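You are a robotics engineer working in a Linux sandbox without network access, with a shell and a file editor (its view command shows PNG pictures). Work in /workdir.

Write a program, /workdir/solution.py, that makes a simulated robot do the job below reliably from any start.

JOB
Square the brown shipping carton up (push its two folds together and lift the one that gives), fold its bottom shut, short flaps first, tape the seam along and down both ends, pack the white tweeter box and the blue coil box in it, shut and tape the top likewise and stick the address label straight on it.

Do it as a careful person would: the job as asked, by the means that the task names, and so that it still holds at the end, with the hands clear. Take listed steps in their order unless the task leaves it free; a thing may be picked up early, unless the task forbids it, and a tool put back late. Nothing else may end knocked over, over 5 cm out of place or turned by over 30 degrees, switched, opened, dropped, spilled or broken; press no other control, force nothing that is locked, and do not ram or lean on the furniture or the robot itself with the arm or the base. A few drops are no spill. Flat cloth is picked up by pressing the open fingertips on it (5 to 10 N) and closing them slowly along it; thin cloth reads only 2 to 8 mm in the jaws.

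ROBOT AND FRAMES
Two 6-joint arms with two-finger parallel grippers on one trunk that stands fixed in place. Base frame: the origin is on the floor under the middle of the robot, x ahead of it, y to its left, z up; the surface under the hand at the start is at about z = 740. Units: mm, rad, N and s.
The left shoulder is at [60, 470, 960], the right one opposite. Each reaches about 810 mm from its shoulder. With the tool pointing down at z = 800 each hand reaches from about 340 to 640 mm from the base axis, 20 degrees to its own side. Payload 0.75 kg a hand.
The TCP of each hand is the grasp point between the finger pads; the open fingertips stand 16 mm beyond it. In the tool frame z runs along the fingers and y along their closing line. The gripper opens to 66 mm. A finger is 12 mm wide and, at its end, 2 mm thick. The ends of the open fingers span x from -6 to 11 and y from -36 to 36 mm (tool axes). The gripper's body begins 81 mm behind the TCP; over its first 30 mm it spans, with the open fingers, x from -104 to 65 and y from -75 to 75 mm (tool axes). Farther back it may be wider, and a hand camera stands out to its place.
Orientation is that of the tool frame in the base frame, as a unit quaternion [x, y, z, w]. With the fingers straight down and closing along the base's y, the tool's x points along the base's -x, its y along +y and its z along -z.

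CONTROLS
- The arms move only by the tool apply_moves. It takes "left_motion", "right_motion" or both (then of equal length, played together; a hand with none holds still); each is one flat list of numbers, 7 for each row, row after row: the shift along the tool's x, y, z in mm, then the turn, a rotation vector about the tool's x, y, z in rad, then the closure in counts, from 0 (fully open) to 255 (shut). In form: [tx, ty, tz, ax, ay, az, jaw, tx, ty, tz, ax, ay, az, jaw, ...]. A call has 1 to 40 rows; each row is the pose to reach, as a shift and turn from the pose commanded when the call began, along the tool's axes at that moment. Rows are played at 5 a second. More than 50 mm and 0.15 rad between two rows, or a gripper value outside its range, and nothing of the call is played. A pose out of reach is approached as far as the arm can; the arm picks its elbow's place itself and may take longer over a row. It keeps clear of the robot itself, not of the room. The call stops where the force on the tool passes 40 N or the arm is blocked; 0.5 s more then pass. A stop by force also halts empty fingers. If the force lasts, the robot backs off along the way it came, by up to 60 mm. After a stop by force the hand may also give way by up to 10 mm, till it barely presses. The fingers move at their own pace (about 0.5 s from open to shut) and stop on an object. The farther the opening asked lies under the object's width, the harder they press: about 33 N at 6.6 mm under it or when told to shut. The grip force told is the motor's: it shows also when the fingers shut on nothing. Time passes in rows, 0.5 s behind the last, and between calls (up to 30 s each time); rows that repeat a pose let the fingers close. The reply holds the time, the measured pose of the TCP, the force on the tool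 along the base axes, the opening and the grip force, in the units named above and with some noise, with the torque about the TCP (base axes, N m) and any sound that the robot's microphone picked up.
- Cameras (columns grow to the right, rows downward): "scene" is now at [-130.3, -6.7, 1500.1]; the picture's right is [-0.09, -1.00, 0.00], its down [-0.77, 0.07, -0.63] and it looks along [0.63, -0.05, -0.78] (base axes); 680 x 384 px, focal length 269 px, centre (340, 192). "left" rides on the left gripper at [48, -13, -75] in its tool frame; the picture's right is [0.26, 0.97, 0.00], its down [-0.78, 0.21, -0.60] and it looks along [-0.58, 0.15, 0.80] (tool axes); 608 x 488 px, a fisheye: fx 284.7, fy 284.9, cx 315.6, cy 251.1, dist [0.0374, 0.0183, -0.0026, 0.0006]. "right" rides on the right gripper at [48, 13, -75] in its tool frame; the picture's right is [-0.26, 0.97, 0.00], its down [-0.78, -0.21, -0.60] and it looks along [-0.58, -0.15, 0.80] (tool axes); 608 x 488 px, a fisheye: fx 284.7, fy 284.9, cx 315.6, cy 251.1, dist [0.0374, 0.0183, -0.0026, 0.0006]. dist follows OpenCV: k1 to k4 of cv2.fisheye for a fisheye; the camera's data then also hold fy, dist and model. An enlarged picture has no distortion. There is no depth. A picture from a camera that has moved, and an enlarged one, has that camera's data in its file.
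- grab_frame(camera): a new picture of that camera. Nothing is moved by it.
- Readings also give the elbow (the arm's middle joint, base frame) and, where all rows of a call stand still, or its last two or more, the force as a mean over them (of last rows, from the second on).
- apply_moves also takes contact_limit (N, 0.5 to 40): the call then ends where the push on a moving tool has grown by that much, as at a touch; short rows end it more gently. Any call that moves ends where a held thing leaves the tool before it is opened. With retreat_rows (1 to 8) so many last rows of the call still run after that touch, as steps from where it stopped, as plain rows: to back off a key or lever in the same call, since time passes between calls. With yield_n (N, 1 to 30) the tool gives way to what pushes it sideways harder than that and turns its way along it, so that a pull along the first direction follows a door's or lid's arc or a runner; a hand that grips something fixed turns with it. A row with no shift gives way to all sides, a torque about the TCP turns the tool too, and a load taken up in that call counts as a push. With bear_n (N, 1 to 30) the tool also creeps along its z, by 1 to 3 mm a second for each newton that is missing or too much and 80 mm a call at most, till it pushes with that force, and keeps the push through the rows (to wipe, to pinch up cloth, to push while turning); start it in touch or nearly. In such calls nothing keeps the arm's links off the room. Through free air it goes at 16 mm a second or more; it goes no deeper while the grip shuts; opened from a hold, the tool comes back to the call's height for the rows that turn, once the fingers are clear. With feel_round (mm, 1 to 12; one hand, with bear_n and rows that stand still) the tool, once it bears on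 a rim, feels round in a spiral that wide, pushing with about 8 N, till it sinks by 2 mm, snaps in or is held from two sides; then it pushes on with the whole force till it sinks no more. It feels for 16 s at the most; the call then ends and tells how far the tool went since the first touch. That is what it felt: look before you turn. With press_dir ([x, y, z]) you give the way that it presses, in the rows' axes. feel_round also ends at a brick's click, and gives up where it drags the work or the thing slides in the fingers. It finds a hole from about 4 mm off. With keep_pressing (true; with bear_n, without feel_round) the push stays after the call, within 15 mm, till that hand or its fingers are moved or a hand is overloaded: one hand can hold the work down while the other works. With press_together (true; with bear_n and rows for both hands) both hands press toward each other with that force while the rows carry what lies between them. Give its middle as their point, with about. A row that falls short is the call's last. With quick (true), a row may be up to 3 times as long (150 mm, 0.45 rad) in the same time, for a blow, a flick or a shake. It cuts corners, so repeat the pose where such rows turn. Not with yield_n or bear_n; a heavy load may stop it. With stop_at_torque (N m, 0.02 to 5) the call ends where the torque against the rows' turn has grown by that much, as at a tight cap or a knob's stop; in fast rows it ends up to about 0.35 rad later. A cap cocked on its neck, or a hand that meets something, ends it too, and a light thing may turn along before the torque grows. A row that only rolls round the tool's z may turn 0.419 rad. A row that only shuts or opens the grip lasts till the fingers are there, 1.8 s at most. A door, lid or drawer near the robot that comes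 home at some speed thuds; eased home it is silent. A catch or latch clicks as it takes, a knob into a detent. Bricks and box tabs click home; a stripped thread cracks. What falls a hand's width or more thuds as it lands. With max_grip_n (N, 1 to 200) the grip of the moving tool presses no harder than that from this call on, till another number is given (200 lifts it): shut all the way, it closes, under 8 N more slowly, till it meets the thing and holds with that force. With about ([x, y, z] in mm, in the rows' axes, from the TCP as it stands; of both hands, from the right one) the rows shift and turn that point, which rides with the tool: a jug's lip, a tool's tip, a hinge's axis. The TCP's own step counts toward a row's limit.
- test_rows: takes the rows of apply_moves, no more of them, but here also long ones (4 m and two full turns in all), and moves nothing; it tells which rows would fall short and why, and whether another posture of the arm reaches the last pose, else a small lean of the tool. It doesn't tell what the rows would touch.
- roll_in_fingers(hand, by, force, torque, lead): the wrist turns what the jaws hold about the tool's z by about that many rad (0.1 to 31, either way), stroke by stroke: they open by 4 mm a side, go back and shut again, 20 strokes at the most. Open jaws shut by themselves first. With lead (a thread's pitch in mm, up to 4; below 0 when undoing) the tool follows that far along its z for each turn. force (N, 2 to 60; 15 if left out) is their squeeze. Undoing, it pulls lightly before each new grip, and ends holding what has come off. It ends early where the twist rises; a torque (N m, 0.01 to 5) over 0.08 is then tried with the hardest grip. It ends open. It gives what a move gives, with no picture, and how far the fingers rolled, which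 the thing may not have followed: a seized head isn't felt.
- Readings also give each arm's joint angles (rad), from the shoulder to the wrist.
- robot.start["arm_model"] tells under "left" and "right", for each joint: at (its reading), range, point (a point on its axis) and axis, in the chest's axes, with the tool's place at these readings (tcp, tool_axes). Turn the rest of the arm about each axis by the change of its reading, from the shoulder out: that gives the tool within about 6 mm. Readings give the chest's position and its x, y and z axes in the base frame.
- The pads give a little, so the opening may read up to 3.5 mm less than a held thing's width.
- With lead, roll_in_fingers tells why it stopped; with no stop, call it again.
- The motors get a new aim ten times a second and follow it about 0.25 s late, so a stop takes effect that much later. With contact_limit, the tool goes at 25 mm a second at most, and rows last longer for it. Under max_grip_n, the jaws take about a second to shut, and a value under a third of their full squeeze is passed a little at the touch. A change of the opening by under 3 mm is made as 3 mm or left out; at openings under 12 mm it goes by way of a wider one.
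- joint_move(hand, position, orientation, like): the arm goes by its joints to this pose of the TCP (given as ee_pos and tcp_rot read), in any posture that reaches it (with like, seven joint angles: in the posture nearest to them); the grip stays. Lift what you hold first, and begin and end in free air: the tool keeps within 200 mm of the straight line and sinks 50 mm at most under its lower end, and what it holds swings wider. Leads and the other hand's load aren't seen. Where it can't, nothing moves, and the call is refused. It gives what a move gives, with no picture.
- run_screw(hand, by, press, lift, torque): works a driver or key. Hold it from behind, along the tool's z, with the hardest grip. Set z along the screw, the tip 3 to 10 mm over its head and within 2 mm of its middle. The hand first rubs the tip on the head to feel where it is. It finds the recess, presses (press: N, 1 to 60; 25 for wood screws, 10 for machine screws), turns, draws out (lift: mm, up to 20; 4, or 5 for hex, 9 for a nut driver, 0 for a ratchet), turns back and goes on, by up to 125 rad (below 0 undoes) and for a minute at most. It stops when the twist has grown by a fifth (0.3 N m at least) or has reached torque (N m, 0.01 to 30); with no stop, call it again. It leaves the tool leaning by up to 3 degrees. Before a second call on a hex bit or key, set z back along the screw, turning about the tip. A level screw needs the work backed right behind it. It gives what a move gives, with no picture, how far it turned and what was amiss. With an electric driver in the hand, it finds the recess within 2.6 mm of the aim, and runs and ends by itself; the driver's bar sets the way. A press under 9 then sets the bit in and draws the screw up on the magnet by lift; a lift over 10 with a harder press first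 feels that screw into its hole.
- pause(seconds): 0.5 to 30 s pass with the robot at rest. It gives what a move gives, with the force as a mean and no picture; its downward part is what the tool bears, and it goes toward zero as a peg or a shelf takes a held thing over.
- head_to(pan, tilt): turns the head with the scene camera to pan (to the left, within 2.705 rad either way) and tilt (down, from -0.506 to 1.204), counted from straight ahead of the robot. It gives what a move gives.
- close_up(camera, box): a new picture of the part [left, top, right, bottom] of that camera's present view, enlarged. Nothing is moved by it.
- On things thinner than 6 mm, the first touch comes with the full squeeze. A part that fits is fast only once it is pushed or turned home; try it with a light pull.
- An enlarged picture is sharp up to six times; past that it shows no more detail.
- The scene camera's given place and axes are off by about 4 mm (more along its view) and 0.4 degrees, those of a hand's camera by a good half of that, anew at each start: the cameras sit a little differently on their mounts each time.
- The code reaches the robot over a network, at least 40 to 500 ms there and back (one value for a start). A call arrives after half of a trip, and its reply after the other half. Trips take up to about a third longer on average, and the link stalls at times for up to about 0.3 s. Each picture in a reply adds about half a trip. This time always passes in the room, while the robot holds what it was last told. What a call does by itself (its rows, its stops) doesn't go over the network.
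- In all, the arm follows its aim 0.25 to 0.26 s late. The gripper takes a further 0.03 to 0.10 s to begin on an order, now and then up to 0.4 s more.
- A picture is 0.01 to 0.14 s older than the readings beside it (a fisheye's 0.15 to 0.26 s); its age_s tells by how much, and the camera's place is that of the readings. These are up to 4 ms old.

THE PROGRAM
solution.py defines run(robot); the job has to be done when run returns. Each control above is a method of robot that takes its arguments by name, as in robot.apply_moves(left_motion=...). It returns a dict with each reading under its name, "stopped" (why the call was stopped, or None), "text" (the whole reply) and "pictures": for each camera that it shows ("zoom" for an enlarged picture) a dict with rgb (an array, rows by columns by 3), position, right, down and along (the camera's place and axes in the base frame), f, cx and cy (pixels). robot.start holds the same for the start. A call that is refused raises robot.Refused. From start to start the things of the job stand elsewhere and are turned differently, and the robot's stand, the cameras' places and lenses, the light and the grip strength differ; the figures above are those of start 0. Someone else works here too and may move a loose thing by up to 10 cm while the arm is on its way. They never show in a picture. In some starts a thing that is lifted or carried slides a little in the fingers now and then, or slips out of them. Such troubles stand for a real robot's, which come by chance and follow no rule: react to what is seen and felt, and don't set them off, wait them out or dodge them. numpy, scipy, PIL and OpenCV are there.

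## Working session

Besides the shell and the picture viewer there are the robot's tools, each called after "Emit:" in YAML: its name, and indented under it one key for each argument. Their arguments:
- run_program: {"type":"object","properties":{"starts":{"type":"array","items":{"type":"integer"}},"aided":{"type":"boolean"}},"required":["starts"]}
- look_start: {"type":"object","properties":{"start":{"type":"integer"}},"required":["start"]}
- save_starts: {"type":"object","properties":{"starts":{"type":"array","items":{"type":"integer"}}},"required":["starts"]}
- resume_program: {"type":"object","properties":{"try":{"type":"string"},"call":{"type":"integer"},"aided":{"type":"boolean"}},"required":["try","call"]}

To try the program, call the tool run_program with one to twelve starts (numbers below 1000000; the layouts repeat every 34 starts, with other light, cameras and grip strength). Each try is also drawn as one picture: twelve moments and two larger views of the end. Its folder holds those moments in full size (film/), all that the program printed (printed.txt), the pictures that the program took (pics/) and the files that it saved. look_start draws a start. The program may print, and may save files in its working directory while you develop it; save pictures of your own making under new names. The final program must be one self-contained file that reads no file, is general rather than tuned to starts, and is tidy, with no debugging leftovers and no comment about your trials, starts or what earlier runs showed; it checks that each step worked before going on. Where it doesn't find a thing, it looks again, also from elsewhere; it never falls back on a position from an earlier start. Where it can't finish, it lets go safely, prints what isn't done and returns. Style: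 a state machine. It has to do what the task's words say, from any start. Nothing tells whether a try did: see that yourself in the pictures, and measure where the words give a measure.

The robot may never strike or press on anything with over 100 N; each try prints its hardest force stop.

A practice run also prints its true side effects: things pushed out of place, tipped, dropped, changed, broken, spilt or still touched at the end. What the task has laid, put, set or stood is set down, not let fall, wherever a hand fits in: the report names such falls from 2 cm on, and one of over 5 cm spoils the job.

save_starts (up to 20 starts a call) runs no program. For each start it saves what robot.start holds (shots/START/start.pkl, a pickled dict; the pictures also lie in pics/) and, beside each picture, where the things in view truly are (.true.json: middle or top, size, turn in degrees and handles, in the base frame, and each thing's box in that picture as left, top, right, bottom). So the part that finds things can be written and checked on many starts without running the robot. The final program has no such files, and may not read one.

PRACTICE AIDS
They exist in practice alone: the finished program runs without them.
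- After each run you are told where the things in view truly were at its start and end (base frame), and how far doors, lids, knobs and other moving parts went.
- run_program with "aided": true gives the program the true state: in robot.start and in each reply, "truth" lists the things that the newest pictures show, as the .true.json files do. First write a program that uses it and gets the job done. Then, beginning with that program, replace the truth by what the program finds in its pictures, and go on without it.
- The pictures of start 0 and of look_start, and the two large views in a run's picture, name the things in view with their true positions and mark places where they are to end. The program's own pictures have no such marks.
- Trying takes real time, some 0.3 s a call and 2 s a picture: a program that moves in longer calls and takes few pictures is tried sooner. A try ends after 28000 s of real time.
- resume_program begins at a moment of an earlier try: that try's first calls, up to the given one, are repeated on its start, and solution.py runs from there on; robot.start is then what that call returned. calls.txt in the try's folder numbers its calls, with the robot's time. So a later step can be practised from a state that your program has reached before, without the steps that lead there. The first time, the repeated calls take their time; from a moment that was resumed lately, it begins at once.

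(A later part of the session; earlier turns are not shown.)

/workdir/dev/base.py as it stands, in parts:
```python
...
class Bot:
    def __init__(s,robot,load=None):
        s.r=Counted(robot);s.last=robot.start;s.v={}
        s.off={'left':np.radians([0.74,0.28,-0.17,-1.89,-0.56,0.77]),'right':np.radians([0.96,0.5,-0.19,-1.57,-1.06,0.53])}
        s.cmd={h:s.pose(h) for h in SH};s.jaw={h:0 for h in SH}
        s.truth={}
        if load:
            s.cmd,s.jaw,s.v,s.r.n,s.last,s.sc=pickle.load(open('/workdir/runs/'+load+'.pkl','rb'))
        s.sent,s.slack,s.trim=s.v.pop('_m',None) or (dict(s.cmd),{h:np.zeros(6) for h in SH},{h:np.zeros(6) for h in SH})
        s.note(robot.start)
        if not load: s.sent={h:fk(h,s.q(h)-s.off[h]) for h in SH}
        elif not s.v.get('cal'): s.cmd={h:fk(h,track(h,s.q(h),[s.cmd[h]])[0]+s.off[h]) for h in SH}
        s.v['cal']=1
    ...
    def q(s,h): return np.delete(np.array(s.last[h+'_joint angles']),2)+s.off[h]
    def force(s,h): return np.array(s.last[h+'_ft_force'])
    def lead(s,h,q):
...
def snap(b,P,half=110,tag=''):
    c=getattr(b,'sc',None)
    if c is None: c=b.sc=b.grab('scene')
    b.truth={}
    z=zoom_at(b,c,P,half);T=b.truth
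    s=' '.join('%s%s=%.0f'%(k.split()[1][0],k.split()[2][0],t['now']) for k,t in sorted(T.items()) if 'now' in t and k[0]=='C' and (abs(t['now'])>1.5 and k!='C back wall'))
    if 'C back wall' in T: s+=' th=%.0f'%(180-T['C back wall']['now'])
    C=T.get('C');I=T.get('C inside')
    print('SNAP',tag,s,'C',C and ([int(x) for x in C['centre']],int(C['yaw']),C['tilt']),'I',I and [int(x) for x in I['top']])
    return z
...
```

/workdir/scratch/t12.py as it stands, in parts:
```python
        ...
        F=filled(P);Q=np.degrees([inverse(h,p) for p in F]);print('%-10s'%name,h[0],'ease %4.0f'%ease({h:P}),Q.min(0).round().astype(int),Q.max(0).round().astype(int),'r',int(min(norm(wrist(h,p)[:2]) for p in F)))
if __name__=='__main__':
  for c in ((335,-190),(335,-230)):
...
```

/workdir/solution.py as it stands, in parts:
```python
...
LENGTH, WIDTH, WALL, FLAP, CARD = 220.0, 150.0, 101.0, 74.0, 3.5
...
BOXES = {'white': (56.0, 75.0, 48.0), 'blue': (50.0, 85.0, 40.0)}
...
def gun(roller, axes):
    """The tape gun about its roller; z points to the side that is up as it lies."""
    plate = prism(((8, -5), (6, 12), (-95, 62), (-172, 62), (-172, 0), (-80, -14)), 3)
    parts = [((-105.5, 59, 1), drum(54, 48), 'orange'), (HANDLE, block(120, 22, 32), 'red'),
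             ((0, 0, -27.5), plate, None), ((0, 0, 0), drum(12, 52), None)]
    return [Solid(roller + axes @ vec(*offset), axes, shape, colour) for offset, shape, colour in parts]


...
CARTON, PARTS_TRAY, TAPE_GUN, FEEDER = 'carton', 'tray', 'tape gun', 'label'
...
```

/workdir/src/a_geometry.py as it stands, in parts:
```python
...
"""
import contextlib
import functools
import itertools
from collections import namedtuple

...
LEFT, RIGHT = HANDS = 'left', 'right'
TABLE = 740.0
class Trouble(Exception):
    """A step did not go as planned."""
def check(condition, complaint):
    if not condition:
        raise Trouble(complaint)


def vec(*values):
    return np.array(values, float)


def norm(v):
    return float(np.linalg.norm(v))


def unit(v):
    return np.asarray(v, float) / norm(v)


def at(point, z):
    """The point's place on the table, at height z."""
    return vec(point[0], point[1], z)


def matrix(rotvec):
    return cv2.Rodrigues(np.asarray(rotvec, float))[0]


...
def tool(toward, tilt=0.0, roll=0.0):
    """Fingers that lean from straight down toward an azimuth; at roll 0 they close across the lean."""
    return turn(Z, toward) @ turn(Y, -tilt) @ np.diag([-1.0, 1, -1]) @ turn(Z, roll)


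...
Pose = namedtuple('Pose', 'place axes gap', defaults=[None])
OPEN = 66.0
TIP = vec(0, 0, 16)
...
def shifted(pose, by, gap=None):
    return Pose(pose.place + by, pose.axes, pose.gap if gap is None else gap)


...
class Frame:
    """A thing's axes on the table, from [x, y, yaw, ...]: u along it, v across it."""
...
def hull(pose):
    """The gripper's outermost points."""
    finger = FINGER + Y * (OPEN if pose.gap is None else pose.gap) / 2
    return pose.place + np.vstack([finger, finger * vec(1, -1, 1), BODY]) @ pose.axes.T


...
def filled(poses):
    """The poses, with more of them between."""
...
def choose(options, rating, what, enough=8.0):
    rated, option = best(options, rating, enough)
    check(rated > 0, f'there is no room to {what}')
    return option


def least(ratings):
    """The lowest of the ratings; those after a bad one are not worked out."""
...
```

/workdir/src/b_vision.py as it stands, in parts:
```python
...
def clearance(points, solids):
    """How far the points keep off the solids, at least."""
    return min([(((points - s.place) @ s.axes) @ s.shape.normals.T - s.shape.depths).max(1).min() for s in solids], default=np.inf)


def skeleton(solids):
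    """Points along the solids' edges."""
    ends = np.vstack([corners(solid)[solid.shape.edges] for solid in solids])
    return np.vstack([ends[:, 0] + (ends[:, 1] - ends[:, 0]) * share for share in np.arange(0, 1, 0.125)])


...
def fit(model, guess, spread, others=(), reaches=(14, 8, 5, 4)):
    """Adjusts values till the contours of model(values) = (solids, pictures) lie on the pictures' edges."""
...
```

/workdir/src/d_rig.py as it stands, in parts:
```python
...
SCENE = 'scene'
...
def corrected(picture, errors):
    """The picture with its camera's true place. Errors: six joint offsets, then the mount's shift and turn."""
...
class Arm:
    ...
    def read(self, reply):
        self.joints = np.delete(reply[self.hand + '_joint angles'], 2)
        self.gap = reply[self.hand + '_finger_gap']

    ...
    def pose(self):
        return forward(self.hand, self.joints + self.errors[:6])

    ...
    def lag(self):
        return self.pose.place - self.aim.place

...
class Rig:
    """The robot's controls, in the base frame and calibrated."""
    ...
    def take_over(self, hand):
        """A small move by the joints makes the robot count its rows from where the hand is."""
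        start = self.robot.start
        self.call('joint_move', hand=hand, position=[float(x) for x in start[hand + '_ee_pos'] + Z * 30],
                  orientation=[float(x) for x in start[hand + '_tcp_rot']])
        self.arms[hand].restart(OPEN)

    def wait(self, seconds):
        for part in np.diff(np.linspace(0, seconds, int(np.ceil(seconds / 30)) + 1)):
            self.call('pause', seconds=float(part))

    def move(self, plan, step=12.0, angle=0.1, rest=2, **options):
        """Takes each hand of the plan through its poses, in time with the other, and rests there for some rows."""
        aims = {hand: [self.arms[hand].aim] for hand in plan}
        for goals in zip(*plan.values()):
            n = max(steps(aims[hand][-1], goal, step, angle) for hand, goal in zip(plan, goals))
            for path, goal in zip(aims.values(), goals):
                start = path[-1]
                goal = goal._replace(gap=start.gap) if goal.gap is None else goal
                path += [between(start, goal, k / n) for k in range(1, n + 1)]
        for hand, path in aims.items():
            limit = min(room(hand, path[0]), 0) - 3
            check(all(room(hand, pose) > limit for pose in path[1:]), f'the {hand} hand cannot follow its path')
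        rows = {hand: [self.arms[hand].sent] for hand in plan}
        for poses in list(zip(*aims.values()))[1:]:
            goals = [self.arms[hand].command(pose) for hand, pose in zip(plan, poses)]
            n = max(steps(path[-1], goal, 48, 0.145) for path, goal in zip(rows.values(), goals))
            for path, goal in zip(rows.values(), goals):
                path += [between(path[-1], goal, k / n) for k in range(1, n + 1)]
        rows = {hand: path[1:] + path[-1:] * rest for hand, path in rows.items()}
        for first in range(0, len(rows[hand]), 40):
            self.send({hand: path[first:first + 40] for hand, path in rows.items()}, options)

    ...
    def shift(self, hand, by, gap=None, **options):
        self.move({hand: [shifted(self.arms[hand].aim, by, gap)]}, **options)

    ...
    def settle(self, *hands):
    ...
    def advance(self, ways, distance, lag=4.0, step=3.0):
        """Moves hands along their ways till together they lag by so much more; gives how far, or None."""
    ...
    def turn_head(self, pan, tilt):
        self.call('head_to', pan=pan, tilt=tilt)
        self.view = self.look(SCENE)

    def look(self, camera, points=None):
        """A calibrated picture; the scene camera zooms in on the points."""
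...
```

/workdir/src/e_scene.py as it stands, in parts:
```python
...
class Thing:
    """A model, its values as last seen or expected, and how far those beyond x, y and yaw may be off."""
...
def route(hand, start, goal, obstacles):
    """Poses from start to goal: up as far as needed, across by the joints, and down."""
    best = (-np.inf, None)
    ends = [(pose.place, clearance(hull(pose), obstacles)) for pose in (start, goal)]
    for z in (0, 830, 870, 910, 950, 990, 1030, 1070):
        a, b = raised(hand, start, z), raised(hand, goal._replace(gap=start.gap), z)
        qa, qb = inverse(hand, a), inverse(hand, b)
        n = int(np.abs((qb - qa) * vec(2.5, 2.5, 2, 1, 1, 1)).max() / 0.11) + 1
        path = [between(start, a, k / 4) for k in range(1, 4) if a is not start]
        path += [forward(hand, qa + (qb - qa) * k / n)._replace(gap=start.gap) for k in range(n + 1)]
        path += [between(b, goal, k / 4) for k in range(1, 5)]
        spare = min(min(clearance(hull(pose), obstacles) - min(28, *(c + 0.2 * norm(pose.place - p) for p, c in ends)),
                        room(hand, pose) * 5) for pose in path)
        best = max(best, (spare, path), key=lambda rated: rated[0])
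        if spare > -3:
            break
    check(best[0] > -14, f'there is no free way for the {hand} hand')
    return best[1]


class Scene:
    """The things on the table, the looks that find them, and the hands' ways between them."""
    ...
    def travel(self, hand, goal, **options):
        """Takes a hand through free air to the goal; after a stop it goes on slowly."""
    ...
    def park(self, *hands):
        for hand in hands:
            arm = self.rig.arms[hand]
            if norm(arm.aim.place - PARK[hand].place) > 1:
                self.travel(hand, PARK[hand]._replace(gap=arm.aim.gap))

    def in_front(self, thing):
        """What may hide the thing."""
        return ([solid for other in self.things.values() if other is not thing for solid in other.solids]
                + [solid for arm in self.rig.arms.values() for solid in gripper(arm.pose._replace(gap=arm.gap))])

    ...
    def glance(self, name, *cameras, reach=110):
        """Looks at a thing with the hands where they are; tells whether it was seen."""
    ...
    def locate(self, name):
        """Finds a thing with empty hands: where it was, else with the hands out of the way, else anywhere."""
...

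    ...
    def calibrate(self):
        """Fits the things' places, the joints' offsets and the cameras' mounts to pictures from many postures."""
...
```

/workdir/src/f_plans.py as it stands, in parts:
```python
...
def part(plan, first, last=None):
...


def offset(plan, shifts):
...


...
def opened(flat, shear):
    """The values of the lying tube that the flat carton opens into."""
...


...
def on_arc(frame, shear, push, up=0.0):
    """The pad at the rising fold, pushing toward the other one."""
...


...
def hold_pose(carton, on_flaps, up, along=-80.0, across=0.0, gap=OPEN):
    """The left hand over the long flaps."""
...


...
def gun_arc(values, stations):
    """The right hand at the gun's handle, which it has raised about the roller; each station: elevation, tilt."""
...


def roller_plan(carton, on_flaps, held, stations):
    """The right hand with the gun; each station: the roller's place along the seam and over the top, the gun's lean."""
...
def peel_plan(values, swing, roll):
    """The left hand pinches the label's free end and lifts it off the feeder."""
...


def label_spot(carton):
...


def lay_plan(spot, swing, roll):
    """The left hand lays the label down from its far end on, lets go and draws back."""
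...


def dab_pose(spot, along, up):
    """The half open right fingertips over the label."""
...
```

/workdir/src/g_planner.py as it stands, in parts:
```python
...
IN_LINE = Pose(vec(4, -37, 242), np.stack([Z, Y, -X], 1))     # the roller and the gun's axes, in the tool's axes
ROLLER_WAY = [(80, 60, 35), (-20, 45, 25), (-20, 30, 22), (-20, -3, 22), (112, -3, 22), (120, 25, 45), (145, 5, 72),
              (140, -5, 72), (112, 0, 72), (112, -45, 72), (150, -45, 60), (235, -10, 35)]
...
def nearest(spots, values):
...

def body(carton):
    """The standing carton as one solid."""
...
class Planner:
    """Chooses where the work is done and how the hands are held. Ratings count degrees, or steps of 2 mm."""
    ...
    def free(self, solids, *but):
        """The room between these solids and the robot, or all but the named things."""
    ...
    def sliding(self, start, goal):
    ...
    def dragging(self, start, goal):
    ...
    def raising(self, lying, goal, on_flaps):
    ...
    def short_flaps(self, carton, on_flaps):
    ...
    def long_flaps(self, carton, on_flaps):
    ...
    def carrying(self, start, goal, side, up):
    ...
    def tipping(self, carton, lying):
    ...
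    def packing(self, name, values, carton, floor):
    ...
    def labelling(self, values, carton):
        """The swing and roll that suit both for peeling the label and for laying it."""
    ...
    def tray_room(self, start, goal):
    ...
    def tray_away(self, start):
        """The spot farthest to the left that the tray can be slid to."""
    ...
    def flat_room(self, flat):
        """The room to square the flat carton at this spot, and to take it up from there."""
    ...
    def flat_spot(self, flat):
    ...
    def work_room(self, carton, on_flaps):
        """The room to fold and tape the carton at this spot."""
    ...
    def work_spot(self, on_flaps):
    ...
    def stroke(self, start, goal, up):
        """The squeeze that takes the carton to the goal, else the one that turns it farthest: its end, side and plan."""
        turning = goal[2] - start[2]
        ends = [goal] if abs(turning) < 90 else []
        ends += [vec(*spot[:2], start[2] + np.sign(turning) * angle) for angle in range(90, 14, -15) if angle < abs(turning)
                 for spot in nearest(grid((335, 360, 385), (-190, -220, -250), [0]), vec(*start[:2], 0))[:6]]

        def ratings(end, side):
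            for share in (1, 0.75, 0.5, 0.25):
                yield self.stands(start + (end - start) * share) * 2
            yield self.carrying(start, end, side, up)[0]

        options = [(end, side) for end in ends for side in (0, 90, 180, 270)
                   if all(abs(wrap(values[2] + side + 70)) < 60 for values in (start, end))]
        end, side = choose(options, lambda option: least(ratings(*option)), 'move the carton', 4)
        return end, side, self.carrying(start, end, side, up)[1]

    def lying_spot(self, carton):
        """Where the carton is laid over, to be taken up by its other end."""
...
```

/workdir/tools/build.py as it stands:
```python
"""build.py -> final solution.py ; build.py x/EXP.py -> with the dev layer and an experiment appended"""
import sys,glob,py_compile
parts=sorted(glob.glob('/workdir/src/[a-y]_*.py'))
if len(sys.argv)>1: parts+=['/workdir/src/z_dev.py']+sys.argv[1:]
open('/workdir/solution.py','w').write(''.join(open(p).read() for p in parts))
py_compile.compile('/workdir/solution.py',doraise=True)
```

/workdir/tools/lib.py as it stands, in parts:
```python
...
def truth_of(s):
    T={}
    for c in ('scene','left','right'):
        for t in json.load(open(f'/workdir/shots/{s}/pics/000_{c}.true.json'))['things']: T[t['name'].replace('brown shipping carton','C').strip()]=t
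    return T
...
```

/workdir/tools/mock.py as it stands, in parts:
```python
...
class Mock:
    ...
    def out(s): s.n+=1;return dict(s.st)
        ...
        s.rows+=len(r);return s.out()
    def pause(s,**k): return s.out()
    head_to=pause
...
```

```bash
cd /workdir && cat > src/h_job.py <<'E'


# ---------------------------------------------------------------- the job

TRIES = 4


class Job:
    """The state machine. Each state does one step, checks it and returns the next state; after trouble the hands
    let go and the state begins anew, with a fresh look."""

    def __init__(self, robot):
        self.rig = Rig(robot)
        self.scene = Scene(self.rig)
        self.planner = Planner(self.scene)
        self.things, self.arms = self.scene.things, self.rig.arms
        self.on_flaps = True            # the carton stands on its top flaps while its bottom is shut
        self.halves = 0                 # how many halves of the seam are taped
        self.packed = []
        self.tray_home = self.held_gun = None
        self.left_to_do = ['square the carton', 'shut the bottom', 'pack the boxes', 'shut the top', 'stick the label on',
                           'put the tray back']

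    def run(self, state):
        failures = collections.Counter()
        while state:
            step = state.__name__, self.on_flaps, self.halves, len(self.packed)
            try:
                state = state()
            except Trouble as trouble:
                failures[step] += 1
                print(f'{state.__name__}: {trouble}')
                self.let_go()
                if failures[step] == TRIES:
                    break
        with contextlib.suppress(Trouble):
            self.scene.park(*HANDS)
        print('Not done: ' + ', '.join(self.left_to_do) + '.' if self.left_to_do else 'The job is done.')

    def let_go(self):
        """Opens the fingers a little and draws the hands back."""
        for hand, arm in self.arms.items():
            if clearance(hull(arm.pose), [TABLE_TOP, *self.scene.solids()]) < 40:
                with contextlib.suppress(Trouble):
                    self.rig.move({hand: [arm.pose._replace(gap=min(arm.gap + 12, OPEN))]}, max_grip_n=200)
                    self.rig.shift(hand, Z * 20 - arm.aim.axes[:, 2] * 40)

    # ------------------------------------------------------------ what several states need

    @property
    def carton(self):
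        return self.things[CARTON].values

    def expect_lying(self, values):
        self.things[CARTON] = Thing(functools.partial(lying_carton, shut=not self.on_flaps), values, [10])

    def expect_standing(self, values, flaps):
        model = functools.partial(standing_carton, on_flaps=self.on_flaps)
        self.things[CARTON] = Thing(model, [*values[:3], 90, *flaps], [3] + [8] * 4)

    def reach_for(self, name, planner):
        def plan_for(values):
            rating, plan = planner(values)
            check(rating > -1, f'the {name} is out of reach')
            return plan

        return self.scene.reach_for(name, plan_for)

    def slide_tray(self, goal):
        """The left hand slides the tray, with what is in it, to the goal."""
        start = self.things[PARTS_TRAY].values
        if norm((goal - start)[:2]) < 12:
            return
        plan = self.reach_for(PARTS_TRAY, lambda values: self.planner.sliding(values, vec(*goal[:2], values[2])))
        self.rig.move(part(plan, 1, 2))
        self.rig.settle(LEFT)
        self.rig.move(part(plan, 2, 3), step=6)
        check(2 < self.rig.grip(LEFT, 0, 12) < 9, "the tray's rim was missed")
        self.rig.move(part(plan, 3, 4), step=8)
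        self.rig.grip(LEFT, 17)
        self.rig.move(part(plan, 4))
        for name in (PARTS_TRAY, *(name for name in BOXES if name in self.things)):
            self.things[name].values = self.things[name].values + at(goal - start, 0)
        self.scene.park(LEFT)
        check(norm((self.scene.locate(PARTS_TRAY).values - goal)[:2]) < 15, 'the tray did not come along')
        for name in BOXES:
            if name in self.things:
                self.scene.glance(name, SCENE, reach=30)

    def squeeze(self, plan):
        """Closes in on the carton from the plan's second poses; gives the rest of the plan, pressing as firmly."""
        self.rig.move(part(plan, 1, 2))
        self.rig.settle(*HANDS)
        way = unit(plan[LEFT][2].place - plan[LEFT][1].place)
        gone = self.rig.advance({LEFT: way, RIGHT: -way}, 30, lag=7, step=2.5)
        check(gone, 'the fingertips do not meet the carton')
        tips = {hand: np.array([pose.place + pose.axes @ TIP for pose in poses]) for hand, poses in plan.items()}
        ways = [unit(right - left) * (gone - 14) for left, right in zip(tips[LEFT], tips[RIGHT])]
        return {hand: [shifted(pose, way * side) for pose, way in zip(plan[hand], ways)][3:]
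                for hand, side in ((LEFT, 1), (RIGHT, -1))}

    def bring(self, goal, will_do):
        """Slides and turns the standing carton, stroke by stroke, toward the goal till its place will do."""
        up = 120 if self.on_flaps else 85
        for _ in range(7):
            if will_do(self.scene.locate(CARTON).values):
                return
            end, side = self.planner.stroke(self.carton[:3], goal, up)
            plan = self.squeeze(self.reach_for(CARTON, lambda values: self.planner.carrying(values[:3], end, side, up)))
            self.rig.move(part(plan, 0, -1), step=8, angle=0.07)
            self.things[CARTON].values[:3] = end
            self.rig.move(part(plan, -1), step=20)
        raise Trouble('the carton does not come to its spot')

    def bring_to_work(self):
        """Makes room, and brings the carton to where both hands can work on it."""
        def will_do(carton):
            return abs(carton[2] + 90) < 30 and self.planner.work_room(carton, self.on_flaps) > 3

        if not will_do(self.scene.locate(CARTON).values):
            if self.planner.free(body(vec(335, -180, -90)), CARTON, FEEDER) < 12:
                self.slide_tray(self.planner.tray_away(self.scene.locate(PARTS_TRAY).values))
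            self.bring(self.planner.work_spot(self.on_flaps), will_do)

    # ------------------------------------------------------------ states: squaring up

    def survey(self):
        for hand in HANDS:
            self.rig.take_over(hand)
        self.things.clear()
        self.scene.park(*HANDS)
        self.rig.turn_head(-0.35, 0.85)
        self.scene.survey()
        self.scene.calibrate()
        self.tray_home = self.scene.locate(PARTS_TRAY).values.copy()
        return self.make_room

    def make_room(self):
        self.slide_tray(self.planner.tray_away(self.scene.locate(PARTS_TRAY).values))
        return self.lay_out

    def lay_out(self):
        """Slides the flat carton to where both hands reach its folds."""
        for _ in range(6):
            if self.planner.flat_room(self.scene.locate(CARTON).values) > 3:
                return self.push_open
            goal = self.planner.flat_spot(self.carton)
            plan = self.reach_for(CARTON, lambda values: self.planner.dragging(values, goal))
            self.rig.move(part(plan, 1, 2))
            self.rig.settle(RIGHT)
            gone = self.rig.advance({RIGHT: -Z}, 27, lag=3.5)
            check(gone, 'the fingertips do not meet the carton')
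            self.rig.move(offset(part(plan, 2), {RIGHT: Z * (10 - gone)}), step=8, angle=0.06)
            self.things[CARTON].values = goal
            self.scene.park(RIGHT)
        raise Trouble('the flat carton does not come to its spot')

    def push_open(self):
        """Pushes the folds together, and lifts the right one till the carton stands square."""
        plan = self.reach_for(CARTON, self.planner.squaring)
        frame, left, right = Frame(opened(self.carton, 0)), self.arms[LEFT], self.arms[RIGHT]
        self.rig.move(part(plan, 1, 2))
        self.rig.settle(*HANDS)
        for hand in HANDS:
            check(self.rig.advance({hand: -Z}, 21, lag=2.5), 'the fingertips do not find the table')
        self.rig.shift(RIGHT, Z * (right.lag[2] + 7))
        self.rig.settle(RIGHT)
        start = right.aim
        self.rig.move({RIGHT: [shifted(start, Z * up - frame.u * push) for push, up in ((34, 0), (36, 24), (42, 24), (48, 27))]},
                      step=5)
        check(right.lag @ frame.u < 14, 'the carton does not give')
        fold = (left.pose.place + left.pose.axes @ TIP - frame.middle) @ frame.u
        self.expect_lying([*frame(fold + LENGTH / 2 + 2)[:2], frame.yaw, 86])
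        frame = Frame(self.carton)
        self.rig.move({RIGHT: [on_arc(frame, shear, push) for shear, push in
                               ((20, 16), (28, 13), (36, 9), (45, 8), (55, 6), (65, 5), (76, 3), (86, 3))]}, step=10)
        check(self.scene.glance(CARTON, SCENE, reach=30) and self.carton[3] > 70, 'the carton has not risen')
        return self.overbend

    def overbend(self):
        """Bends the creases well past square, and holds them there, so that they spring back to square."""
        frame = Frame(self.carton)
        gone = self.rig.advance({RIGHT: -Z}, 30, lag=3.5)
        check(gone, 'the finger does not meet the carton')
        start = self.arms[RIGHT].aim.place - on_arc(frame, self.carton[3], 0).place
        self.rig.shift(LEFT, Z * 8 - frame.u * 10)
        self.scene.park(LEFT)
        self.rig.move({RIGHT: [shifted(on_arc(frame, shear, 0), start) for shear in (*range(90, 131, 5), 132)]}, step=10)
        self.rig.wait(90)
        self.rig.move({RIGHT: [on_arc(frame, shear, 3) for shear in (128, 120, 110, 100, 95)] + [on_arc(frame, 90, -5, 70)]}, step=10)
        self.things[CARTON].values[3] = 90
        check(abs(self.scene.locate(CARTON).values[3] - 90) < 6, 'the carton is not square')
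        self.left_to_do.remove('square the carton')
        return self.stand_up

    def stand_up(self):
        """Takes the lying carton by its upper long flap, and stands it with that end up."""
        goal = self.planner.work_spot(True) if self.on_flaps else self.planner.pack_spot()
        plan = self.reach_for(CARTON, lambda values: self.planner.raising(values, goal, self.on_flaps))
        self.rig.move(part(plan, 1, 2))
        self.rig.settle(RIGHT)
        self.rig.move(part(plan, 2, 3))
        self.rig.move(part(plan, 3, 4), step=5, rest=5, max_grip_n=200)
        check(0.8 < self.arms[RIGHT].gap < 7, 'the flap was missed')
        self.rig.move(part(plan, 4, 7), step=10, angle=0.07)
        self.rig.advance({RIGHT: -Z}, 70, step=4)
        self.expect_standing(goal, [0] * 4)
        self.rig.grip(RIGHT, 30)
        self.rig.shift(RIGHT, Z * 75)
        self.scene.park(RIGHT)
        return self.fold_short if self.on_flaps else self.pack

    # ------------------------------------------------------------ states: shutting an end

    def fold_short(self):
        self.bring_to_work()
        plan = self.reach_for(CARTON, lambda values: self.planner.short_flaps(values, self.on_flaps))
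        self.rig.move(part(plan, 1, 2), max_grip_n=200)
        self.rig.settle(*HANDS)
        self.rig.move(part(plan, 2, -5), step=8)
        for k in (-5, -4, -3):
            with contextlib.suppress(Stopped):
                self.rig.move(part(plan, k, k + 1), rest=4)
        self.rig.move(part(plan, -3), step=15)
        self.things[CARTON].values[4:6] = 90
        return self.fold_long

    def fold_long(self):
        plan = self.reach_for(CARTON, lambda values: self.planner.long_flaps(values, self.on_flaps))
        self.rig.move(part(plan, 1, 2))
        self.rig.settle(*HANDS)
        self.rig.move(part(plan, 2, 9), step=6)
        self.rig.move({RIGHT: plan[RIGHT][9:10]}, step=10)
        self.rig.move({LEFT: plan[LEFT][9:12]}, step=6)
        self.rig.advance({LEFT: -Z}, 21)
        self.rig.shift(RIGHT, Z * 90 + Frame(self.carton).u * 30)
        self.things[CARTON].values[6:8] = 90
        self.halves = 0
        return self.tape

    def weigh_gun(self):
        """Measures where the roller is from the pose that the right hand aims at."""
        aim, held = self.arms[RIGHT].aim, self.held_gun

        def moved(values):
            return Pose(values[:3] + matrix(values[3:6]) @ held.place, matrix(values[3:6]) @ held.axes)

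        def solids(values):
            return gun(aim.place + aim.axes @ moved(values).place, aim.axes @ moved(values).axes)

        def model(values):
            return solids(values), [far, corrected(near, self.arms[RIGHT].errors + np.pad(values[6:], (0, 7)))]

        far, near = self.rig.look(SCENE, skeleton(solids(np.zeros(6)))), self.rig.look(RIGHT)
        found = fit(model, np.zeros(11), [8] * 3 + [0.12] * 3 + [0.006] * 5, self.scene.in_front(None), (40, 25, 14, 8, 5, 4))
        check(found.share > 0.5, 'the tape gun is not in the hand')
        self.held_gun = moved(found.values)

    def roll(self, first, last, step=8):
        plan = roller_plan(self.carton, self.on_flaps, self.held_gun, ROLLER_WAY[first:last])
        self.rig.move(plan, step=step, angle=0.06, rest=4)

    def tape(self):
        """The left hand holds the flaps down; the right one tapes from the middle to the right end and down it."""
        plan = self.scene.reach_for(TAPE_GUN, lambda values: offset(gun_arc(values, [(0, 0)]), {RIGHT: Z * 90}))
        home = self.things[TAPE_GUN].values
        grip = gun_arc(home, [(0, 0)])[RIGHT][0]._replace(gap=OPEN)
        self.rig.move({RIGHT: [self.arms[RIGHT].aim._replace(gap=OPEN), shifted(grip, Z * 40), grip]})
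        check(15 < self.rig.grip(RIGHT, 0) < 30, "the tape gun's handle was missed")
        lying = self.things.pop(TAPE_GUN)
        self.held_gun = IN_LINE
        self.rig.move(gun_arc(home, [(10, 0), (20, 0), (30, 5), (40, 15), (48, 30), (50, 45)]), step=15, angle=0.08)
        self.rig.move({RIGHT: [Pose(self.arms[RIGHT].aim.place + Z * 60, tool(home[2], 35)),
                               Pose(vec(430, -560, 1130), tool(home[2], 10))]}, step=15, angle=0.08, rest=4)
        for first, last in ((0, 2), (2, 3), (3, 7), (7, 8), (8, 12)):
            self.weigh_gun()
            self.roll(first, last)
        back = gun_arc(home, [(50, 35), (40, 20), (30, 5), (15, 0), (0, 0)])[RIGHT]
        self.rig.move({RIGHT: [Pose(vec(440, -590, 1080), tool(home[2], 15)), shifted(back[0], Z * 30), *back]}, step=15, angle=0.08)
        self.rig.grip(RIGHT, OPEN)
        self.rig.shift(RIGHT, Z * 100)
        self.things[TAPE_GUN], self.held_gun = lying, None
        self.rig.shift(LEFT, Z * 40)
        self.halves += 1
        if self.halves == 1:
            self.things[CARTON].values[2] -= 180
            return self.turn_round
        self.left_to_do.pop(0)
        return self.lay_over if self.on_flaps else self.stick_label

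    def turn_round(self):
        self.bring_to_work()
        self.scene.park(RIGHT)
        self.reach_for(CARTON, lambda values: (0, {LEFT: [hold_pose(values, self.on_flaps, 70)]}))
        self.rig.move({LEFT: [hold_pose(self.carton, self.on_flaps, 12)]})
        check(self.rig.advance({LEFT: -Z}, 30), 'the fingertips do not meet the carton')
        return self.tape

    def lay_over(self):
        lying = self.planner.lying_spot(self.scene.locate(CARTON).values[:3])
        plan = self.squeeze(self.reach_for(CARTON, lambda values: self.planner.tipping(values, lying)))
        self.rig.move(plan, step=8, angle=0.06)
        self.on_flaps = False
        self.expect_lying(lying)
        self.scene.park(*HANDS)
        return self.stand_up

    # ------------------------------------------------------------ states: packing and labelling

    def pack(self):
        name = [name for name in BOXES if name not in self.packed][0]
        floor = TABLE + 4 + sum(BOXES[other][2] for other in self.packed)
        self.scene.locate(CARTON)
        self.slide_tray(self.planner.tray_near(self.scene.locate(PARTS_TRAY).values, self.carton))
        plan = self.reach_for(name, lambda values: self.planner.packing(name, values, self.carton, floor))
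        self.rig.settle(RIGHT)
        self.rig.move(part(plan, 1, 2), step=6)
        check(abs(self.rig.grip(RIGHT, 0, 10) - BOXES[name][0]) < 5, f'the {name} box was missed')
        self.rig.move(part(plan, 2, 6), step=15)
        self.rig.advance({RIGHT: -Z}, 40, lag=3)
        self.rig.grip(RIGHT, OPEN)
        self.rig.move({RIGHT: [plan[RIGHT][4]._replace(gap=OPEN)]})
        self.packed.append(name)
        del self.things[name]
        if len(self.packed) < len(BOXES):
            return self.pack
        self.left_to_do.pop(0)
        return self.fold_short

    def stick_label(self):
        self.scene.park(RIGHT)
        spot = label_spot(self.scene.locate(CARTON).values)
        rating, option = self.planner.labelling(self.scene.locate(FEEDER).values, self.carton)
        plan = self.reach_for(FEEDER, lambda values: (rating, peel_plan(values, *option)))
        self.rig.move(part(plan, 1, 2))
        self.rig.settle(LEFT)
        self.rig.move(part(plan, 2, 3), step=4)
        self.rig.grip(LEFT, 0)
        self.rig.move(part(plan, 4), step=5)
        plan = lay_plan(spot, *option)
        self.scene.travel(LEFT, plan[LEFT][0])
        self.rig.settle(LEFT)
        self.rig.move(part(plan, 1, 6), step=4)
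        self.scene.travel(RIGHT, dab_pose(spot, 20, 70))
        self.dab(spot, 20)
        self.rig.move(part(plan, 6), step=4)
        self.scene.park(LEFT)
        for along in (48, -15, -48):
            self.rig.shift(RIGHT, Z * 30)
            self.dab(spot, along)
        self.rig.shift(RIGHT, Z * 60)
        self.left_to_do.pop(0)
        return self.tidy_up

    def dab(self, spot, along):
        self.rig.move({RIGHT: [dab_pose(spot, along, 25), dab_pose(spot, along, 8)]})
        self.rig.advance({RIGHT: -Z}, 24, lag=3)

    def tidy_up(self):
        self.scene.park(RIGHT)
        self.slide_tray(self.tray_home)
        self.left_to_do.pop(0)


def run(robot):
    job = Job(robot)
    job.run(job.survey)
E
python3 - <<'E'
def sub(f,a,b):
    s=open(f).read();assert s.count(a)==1,(f,a,s.count(a));open(f,'w').write(s.replace(a,b))
g='src/g_planner.py'
sub(g,'''        end, side = choose(options, lambda option: least(ratings(*option)), 'move the carton', 4)
        return end, side, self.carrying(start, end, side, up)[1]''','''        return choose(options, lambda option: least(ratings(*option)), 'move the carton', 4)''')
sub(g,"its end, side and plan.","its end and side.")
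open(g,'a').write('''
    def pack_spot(self):
        return vec(max(345, self.scene.front + 60), -290, -90)

    def tray_near(self, start, carton):
        """The nearest spot for the tray at which the right hand can take the boxes that are left."""
        def ratings(goal):
            for name in set(BOXES) & set(self.scene.things):
                rating, plan = self.packing(name, self.scene.things[name].values + goal - start, carton, TABLE)
                yield min(rating, clearance(np.vstack([hull(pose) for pose in filled(plan[RIGHT][:4])]), body(carton)) / 2)
            if goal is not start:
                yield self.tray_room(start, goal)

        spots = nearest([start + vec(x, y, 0) for y in range(-240, 100, 15) for x in (0, -20)], start)
        return choose([start, *spots], lambda goal: least(ratings(goal)), 'take the boxes', 4)
''')
sub('src/a_geometry.py','import contextlib\nimport functools\nimport itertools\nfrom collections import namedtuple','import collections\nimport contextlib\nimport functools\nimport itertools\nfrom collections import namedtuple')
E
cat > src/z_dev.py <<'E'


# ---------------------------------------------------------------- development layer
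import pickle, time, io, types, os
np.set_printoptions(precision=0, suppress=True, linewidth=200)
TRUTH = {}
DEV = dict(resume=None, stop=None, verbose=(), tries=1, state=None, patch=None)
G = globals()
def slim(p): return {**p, 'maps': {}}
def F(v): return ','.join('%.0f' % x for x in np.ravel(v))
LOG = []
def log(*a):
    line = ' '.join(str(x) for x in a); LOG.append(line)
    open('log.txt', 'a').write(line + '\n')
_call = Rig.call
def _counted(self, control, **kw):
    r = _call(self, control, **kw)
    self.calls = getattr(self, 'calls', 0) + 1
    self.last = {k: v for k, v in r.items() if k.endswith('force') or k == 'clock'}
    if r.get('truth'):
        for t in r['truth']: TRUTH[t['name'].replace('brown shipping carton', 'C').strip()] = t
    return r
Rig.call = _counted
class _P(pickle.Pickler):
    def persistent_id(s, o):
        if o is s.robot: return 'ROBOT'
        if isinstance(o, (type, types.FunctionType)) and G.get(getattr(o, '__name__', '')) is o: return o.__name__
class _U(pickle.Unpickler):
    def persistent_load(s, k): return s.robot if k == 'ROBOT' else G[k]
def save(job, name):
    if job.rig.view: job.rig.view = slim(job.rig.view)
    with open(name, 'wb') as f: p = _P(f); p.robot = job.rig.robot; p.dump(job)
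def load(robot, name):
    with open(name, 'rb') as f: u = _U(f); u.robot = robot; return u.load()
def truth_line():
    T = TRUTH; s = ' '.join('%s%s=%.0f' % (k.split()[1][0], k.split()[2][0], t['now']) for k, t in sorted(T.items()) if 'now' in t and k[0] == 'C' and abs(t['now']) > 1.5)
    if 'C' in T: s += ' C %s y%.0f t%.0f' % (F(T['C']['centre']), T['C']['yaw'], T['C']['tilt'])
    if 'C inside' in T: s += ' I %s' % F(T['C inside']['top'])
    return s
_move = Rig.move
def _logged_move(self, plan, *a, **k):
    try: _move(self, plan, *a, **k)
    except Trouble as e: log('  !', self.calls, str(e)[:110]); raise
    finally:
        if not getattr(self, 'quiet', 0):
            log('  m', self.calls, *['%s %s lag %s g%.0f F%s' % (h[0], F(self.arms[h].pose.place + self.arms[h].pose.axes @ TIP), F(self.arms[h].lag), self.arms[h].gap, F(self.last.get(h + '_ft_force', 0))) for h in plan])
Rig.move = _logged_move
_advance = Rig.advance
def _logged_advance(self, ways, *a, **k):
    self.quiet = 1
    try: r = _advance(self, ways, *a, **k)
    finally: self.quiet = 0
    log('  adv', self.calls, r, *['%s %s lag %s' % (h[0], F(self.arms[h].pose.place + self.arms[h].pose.axes @ TIP), F(self.arms[h].lag)) for h in ways])
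    return r
Rig.advance = _logged_advance
_match = Scene.match
def _logged_match(self, thing, pictures, *a):
    f = _match(self, thing, pictures, *a); name = [k for k, t in self.things.items() if t is thing]
    log('  see', self.rig.calls, name[0][:6] if name else '', F(f.values), '%.2f/%d' % (f.share, f.count), truth_line() if name == [CARTON] else ''); TRUTH.clear()
    save_fit(self, thing, pictures, f)
    return f
def save_fit(self, thing, pictures, f):
    with open('fit%d.pkl' % self.rig.calls, 'wb') as o:
        p = _P(o); p.robot = self.rig.robot; p.dump((thing, [{**slim(q), 'rgb': cv2.imencode('.png', q['rgb'])[1]} for q in pictures], self.in_front(thing), f))
Scene.match = _logged_match
class Halt(BaseException): pass
def _wrap(name):
    f = getattr(Job, name)
    @functools.wraps(f)
    def state(self):
        self.entered = getattr(self, 'entered', 0) + 1
        key = '%s%s' % (name, '' if self.on_flaps else '2'); n = self.rig.calls = getattr(self.rig, 'calls', 0)
        self.entering = name; save(self, 'm%d.pkl' % n)
        log('STATE', key, n, 't=%.0f' % getattr(self.rig, 'last', {}).get('clock', 0)); print(key, n, end=' | ')
        if DEV['stop'] and key in DEV['stop'] and self.entered > self.first: raise Halt
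        return f(self)
    setattr(Job, name, state)
def states():
    import re
    return [k for k in 'survey make_room lay_out push_open overbend stand_up fold_short fold_long tape turn_round lay_over pack stick_label tidy_up'.split() + DEV.get('more', []) if hasattr(Job, k)]
def mock_up(robot):
    V, edges = pickle.load(open('/workdir/scratch/layouts.pkl', 'rb'))[robot.number]
    M = {CARTON: flat_carton, PARTS_TRAY: tray, 'white': functools.partial(box, 'white'), 'blue': functools.partial(box, 'blue'), TAPE_GUN: lying_gun, FEEDER: feeder}
    def survey(self): self.things.update({k: Thing(m, V[k]) for k, m in M.items()}); self.front, self.left, self.back = edges
    def soft(ok, what):
        if not ok and any(w in what for w in ('no room', 'reach', 'cannot follow', 'free way', 'come to its')): raise Trouble(what)
    Scene.survey = survey; Scene.calibrate = lambda s: None; Scene.glance = lambda s, *a, **k: True; G['check'] = soft
    def adv(self, ways, distance, *a, **k):
        d = min(14, distance) if distance < 60 else 40
        self.move({h: [shifted(self.arms[h].aim, w * d)] for h, w in ways.items()}); return d
    Rig.advance = adv; Job.weigh_gun = lambda s: None; G['save'] = lambda *a: None
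    for k, v in DEV.get('mock', {}).items(): setattr(Job, k, v)
_wrapped = []
def run(robot):
    G['TRIES'] = DEV['tries']
    if os.path.exists('log.txt'): os.remove('log.txt')
    if not _wrapped: _wrapped.extend(_wrap(k) for k in states())
    if getattr(robot, 'mock', 0): mock_up(robot)
    if DEV['resume'] and not getattr(robot, 'mock', 0):
        job = load(robot, '/workdir/runs/' + DEV['resume'] + '.pkl'); job.entered -= 1
        for arm in job.arms.values(): arm.read(robot.start)
        state = getattr(job, DEV['state'] or job.entering)
    else: job = Job(robot); state = job.survey
    job.first = getattr(job, 'entered', 0) + 1
    if DEV['patch']: DEV['patch'](job)
    try: job.run(state)
    except Halt: pass
    print('calls', job.rig.calls)
E
python3 - <<'E'
s=open('/workdir/tools/mock.py').read()
s=s.replace("    def pause(s","    def joint_move(s,**k): return s.out()\n    def pause(s")
open('/workdir/tools/mock.py','w').write(s)
E
echo "DEV.update(stop=['fold_short'])" > x/a.py; echo "" > x/full.py; python3 tools/build.py x/full.py && time python3 tools/mock.py 27
```

```text
survey 0 | make_room 6 | lay_out 17 | push_open 25 | overbend 39 | stand_up 47 | fold_short 60 | fold_long 71 | tape 82 | turn_round 98 | tape 130 | lay_over 146 | stand_up2 157 | pack2 171 | pack2 194 | fold_short2 205 | fold_long2 236 | tape2 247 | turn_round2 263 | turn_round: there is no room to move the carton
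Not done: shut the top, stick the label on, put the tray back.
calls 283
mock 27 calls 283 rows 3751 pics 1
real	0m15.810s
user	0m15.785s
sys	0m0.084s
```

```bash
cd /workdir
python3 tools/build.py x/a.py
```

```text
(no output)
```

Emit:
run_program:
  starts: [27]
  aided: true

```text
start 27: the program crashed; ended at 0 s after 0 calls; force stops 0; side effects: none; picture: runs/082_start27/film.png
truly, at the start (base frame, mm): brown shipping carton middle [383.0, -249.0, 742.0], turned -73.0 degrees; white tweeter box middle [339.0, 22.0, 769.0], turned 93.0 degrees; brown shipping carton inside top [340.0, -262.0, 818.0], turned -73.0 degrees; blue coil box middle [330.0, 111.0, 765.0], turned 97.0 degrees; address label middle [507.0, 14.0, 815.0], turned -123.0 degrees; orange parts tray middle [335.0, 66.0, 746.0], turned 95.0 degrees; label feeder middle [529.0, -1.0, 777.0], turned -123.0 degrees; brown shipping carton back wall middle [427.0, -392.0, 751.0], turned to 178.0 degrees (shut 90.0, open 0.0); brown shipping carton back top flap middle [512.0, -365.0, 751.0], turned to 0.0 degrees (shut 90.0, open 0.0); brown shipping carton back bottom flap middle [343.0, -418.0, 751.0], turned to 0.0 degrees (shut 90.0, open 0.0); brown shipping carton left top flap middle [453.0, -190.0, 748.0], turned to 0.0 degrees (shut 90.0, open 0.0); brown shipping carton left wall middle [372.0, -215.0, 748.0], turned to 2.0 degrees (shut 90.0, open 0.0); brown shipping carton front top flap middle [467.0, -222.0, 742.0], turned to 0.0 degrees (shut 90.0, open 0.0); brown shipping carton front bottom flap middle [298.0, -275.0, 742.0], turned to 0.0 degrees (shut 90.0, open 0.0); red tape gun middle [460.0, -595.0, 769.0], turned 10.0 degrees; brown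 shipping carton left bottom flap middle [291.0, -241.0, 748.0], turned to 0.0 degrees (shut 90.0, open 0.0)
truly, at the end (base frame, mm): brown shipping carton middle [383.0, -249.0, 742.0], turned -73.0 degrees; white tweeter box middle [339.0, 22.0, 769.0], turned 93.0 degrees; brown shipping carton inside top [340.0, -262.0, 818.0], turned -73.0 degrees; blue coil box middle [330.0, 111.0, 765.0], turned 97.0 degrees; address label middle [507.0, 14.0, 815.0], turned -123.0 degrees; orange parts tray middle [335.0, 66.0, 746.0], turned 95.0 degrees; label feeder middle [529.0, -1.0, 777.0], turned -123.0 degrees; brown shipping carton back wall middle [427.0, -392.0, 751.0], turned to 178.0 degrees (shut 90.0, open 0.0); brown shipping carton back top flap middle [512.0, -365.0, 751.0], turned to 0.0 degrees (shut 90.0, open 0.0); brown shipping carton back bottom flap middle [343.0, -418.0, 751.0], turned to 0.0 degrees (shut 90.0, open 0.0); brown shipping carton left top flap middle [453.0, -190.0, 748.0], turned to 0.0 degrees (shut 90.0, open 0.0); brown shipping carton left wall middle [372.0, -215.0, 748.0], turned to 2.0 degrees (shut 90.0, open 0.0); brown shipping carton front top flap middle [467.0, -222.0, 742.0], turned to 0.0 degrees (shut 90.0, open 0.0); brown shipping carton front bottom flap middle [298.0, -275.0, 742.0], turned to 0.0 degrees (shut 90.0, open 0.0); red tape gun middle [460.0, -595.0, 769.0], turned 10.0 degrees; brown shipping carton left bottom flap middle [291.0, -241.0, 748.0], turned to 0.0 degrees (shut 90.0, open 0.0)
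truly, parts that move: brown shipping carton back wall turns from 90 (shut) to 0 (open) degrees: 178 at the start, 178 to 178 on the way, 178 at the end; brown shipping carton back top flap turns from 90 (shut) to 0 (open) degrees: 0 at the start, 0 to 0 on the way, 0 at the end; brown shipping carton back bottom flap turns from 90 (shut) to 0 (open) degrees: 0 at the start, 0 to 0 on the way, 0 at the end; brown shipping carton left top flap turns from 90 (shut) to 0 (open) degrees: 0 at the start, 0 to 0 on the way, 0 at the end; brown shipping carton left wall turns from 90 (shut) to 0 (open) degrees: 2 at the start, 2 to 2 on the way, 2 at the end; brown shipping carton front top flap turns from 90 (shut) to 0 (open) degrees: 0 at the start, 0 to 0 on the way, 0 at the end; brown shipping carton front bottom flap turns from 90 (shut) to 0 (open) degrees: 0 at the start, 0 to 0 on the way, 0 at the end; brown shipping carton left bottom flap turns from 90 (shut) to 0 (open) degrees: 0 at the start, 0 to 0 on the way, 0 at the end
Traceback (most recent call last):
  File "solution.py", line 1848, in run
    if getattr(robot, 'mock', 0): mock_up(robot)
                                  ~~~~~~~^^^^^^^
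  File "solution.py", line 1832, in mock_up
    V, edges = pickle.load(open('/workdir/scratch/layouts.pkl', 'rb'))[robot.number]
               ~~~~~~~~~~~~~~~~~~~~~~~~~~~~~~~~~~~~~~~~~~~~~~~~~~~~~~~^^^^^^^^^^^^^^
KeyError: <function Robot.__getattr__.<locals>.call at 0x7f12d2359120>
```

```bash
cd /workdir && sed -i "s/getattr(robot, 'mock', 0)/(type(robot).__name__ == 'Mock')/g" src/z_dev.py && python3 tools/build.py x/a.py && wc -l src/*.py | tail -12 && python3 tools/mock.py 27
```

```text
  245 src/a_geometry.py
  261 src/b_vision.py
   94 src/c_things.py
  185 src/d_rig.py
  227 src/e_scene.py
  197 src/f_plans.py
  174 src/g_planner.py
  367 src/h_job.py
  108 src/z_dev.py
 1858 total
survey 0 | make_room 6 | lay_out 17 | push_open 25 | overbend 39 | stand_up 47 | fold_short 60 | calls 60
mock 27 calls 60 rows 659 pics 1
```

Emit:
run_program:
  starts: [27]
  aided: true

```text
start 27: the program ran to its end; ended at 383 s after 161 calls; force stops 0; side effects: none; picture: runs/083_start27/film.png
truly, at the start (base frame, mm): brown shipping carton middle [383.0, -249.0, 742.0], turned -73.0 degrees; white tweeter box middle [339.0, 22.0, 769.0], turned 93.0 degrees; brown shipping carton inside top [340.0, -262.0, 818.0], turned -73.0 degrees; blue coil box middle [330.0, 111.0, 765.0], turned 97.0 degrees; address label middle [507.0, 14.0, 815.0], turned -123.0 degrees; orange parts tray middle [335.0, 66.0, 746.0], turned 95.0 degrees; label feeder middle [529.0, -1.0, 777.0], turned -123.0 degrees; brown shipping carton back wall middle [427.0, -392.0, 751.0], turned to 178.0 degrees (shut 90.0, open 0.0); brown shipping carton back top flap middle [512.0, -365.0, 751.0], turned to 0.0 degrees (shut 90.0, open 0.0); brown shipping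 carton back bottom flap middle [343.0, -418.0, 751.0], turned to 0.0 degrees (shut 90.0, open 0.0); brown shipping carton left top flap middle [453.0, -190.0, 748.0], turned to 0.0 degrees (shut 90.0, open 0.0); brown shipping carton left wall middle [372.0, -215.0, 748.0], turned to 2.0 degrees (shut 90.0, open 0.0); brown shipping carton front top flap middle [467.0, -222.0, 742.0], turned to 0.0 degrees (shut 90.0, open 0.0); brown shipping carton front bottom flap middle [298.0, -275.0, 742.0], turned to 0.0 degrees (shut 90.0, open 0.0); red tape gun middle [460.0, -595.0, 769.0], turned 10.0 degrees; brown shipping carton left bottom flap middle [291.0, -241.0, 748.0], turned to 0.0 degrees (shut 90.0, open 0.0)
truly, at the end (base frame, mm): brown shipping carton middle [351.0, -225.0, 742.0], turned -75.0 degrees; white tweeter box middle [336.0, 62.0, 769.0], turned 93.0 degrees; brown shipping carton inside top [308.0, -237.0, 818.0], turned -75.0 degrees; blue coil box middle [329.0, 152.0, 765.0], turned 97.0 degrees; address label middle [507.0, 14.0, 815.0], turned -123.0 degrees; orange parts tray middle [332.0, 107.0, 746.0], turned 95.0 degrees; red tape gun middle [460.0, -595.0, 769.0], turned 10.0 degrees; lid middle [-130.0, -730.0, 973.0], turned 90.0 degrees; brown shipping carton right bottom flap middle [316.0, -426.0, 744.0], turned to -0.0 degrees (shut 90.0, open 0.0)
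truly, parts that move: brown shipping carton back wall turns from 90 (shut) to 0 (open) degrees: 178 at the start, 178 to 178 on the way, 178 at the end; brown shipping carton back top flap turns from 90 (shut) to 0 (open) degrees: 0 at the start, 0 to 0 on the way, 0 at the end; brown shipping carton back bottom flap turns from 90 (shut) to 0 (open) degrees: 0 at the start, 0 to 0 on the way, 0 at the end; brown shipping carton left top flap turns from 90 (shut) to 0 (open) degrees: 0 at the start, 0 to 0 on the way, 0 at the end; brown shipping carton left wall turns from 90 (shut) to 0 (open) degrees: 2 at the start, 2 to 2 on the way, 2 at the end; brown shipping carton front top flap turns from 90 (shut) to 0 (open) degrees: 0 at the start, 0 to 0 on the way, 0 at the end; brown shipping carton front bottom flap turns from 90 (shut) to 0 (open) degrees: 0 at the start, 0 to 0 on the way, 0 at the end; brown shipping carton left bottom flap turns from 90 (shut) to 0 (open) degrees: 0 at the start, 0 to 0 on the way, 0 at the end
survey 0 | make_room 60 | lay_out 77 | lay_out: the flat carton does not come to its spot
Not done: square the carton, shut the bottom, pack the boxes, shut the top, stick the label on, put the tray back.
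calls 161
```

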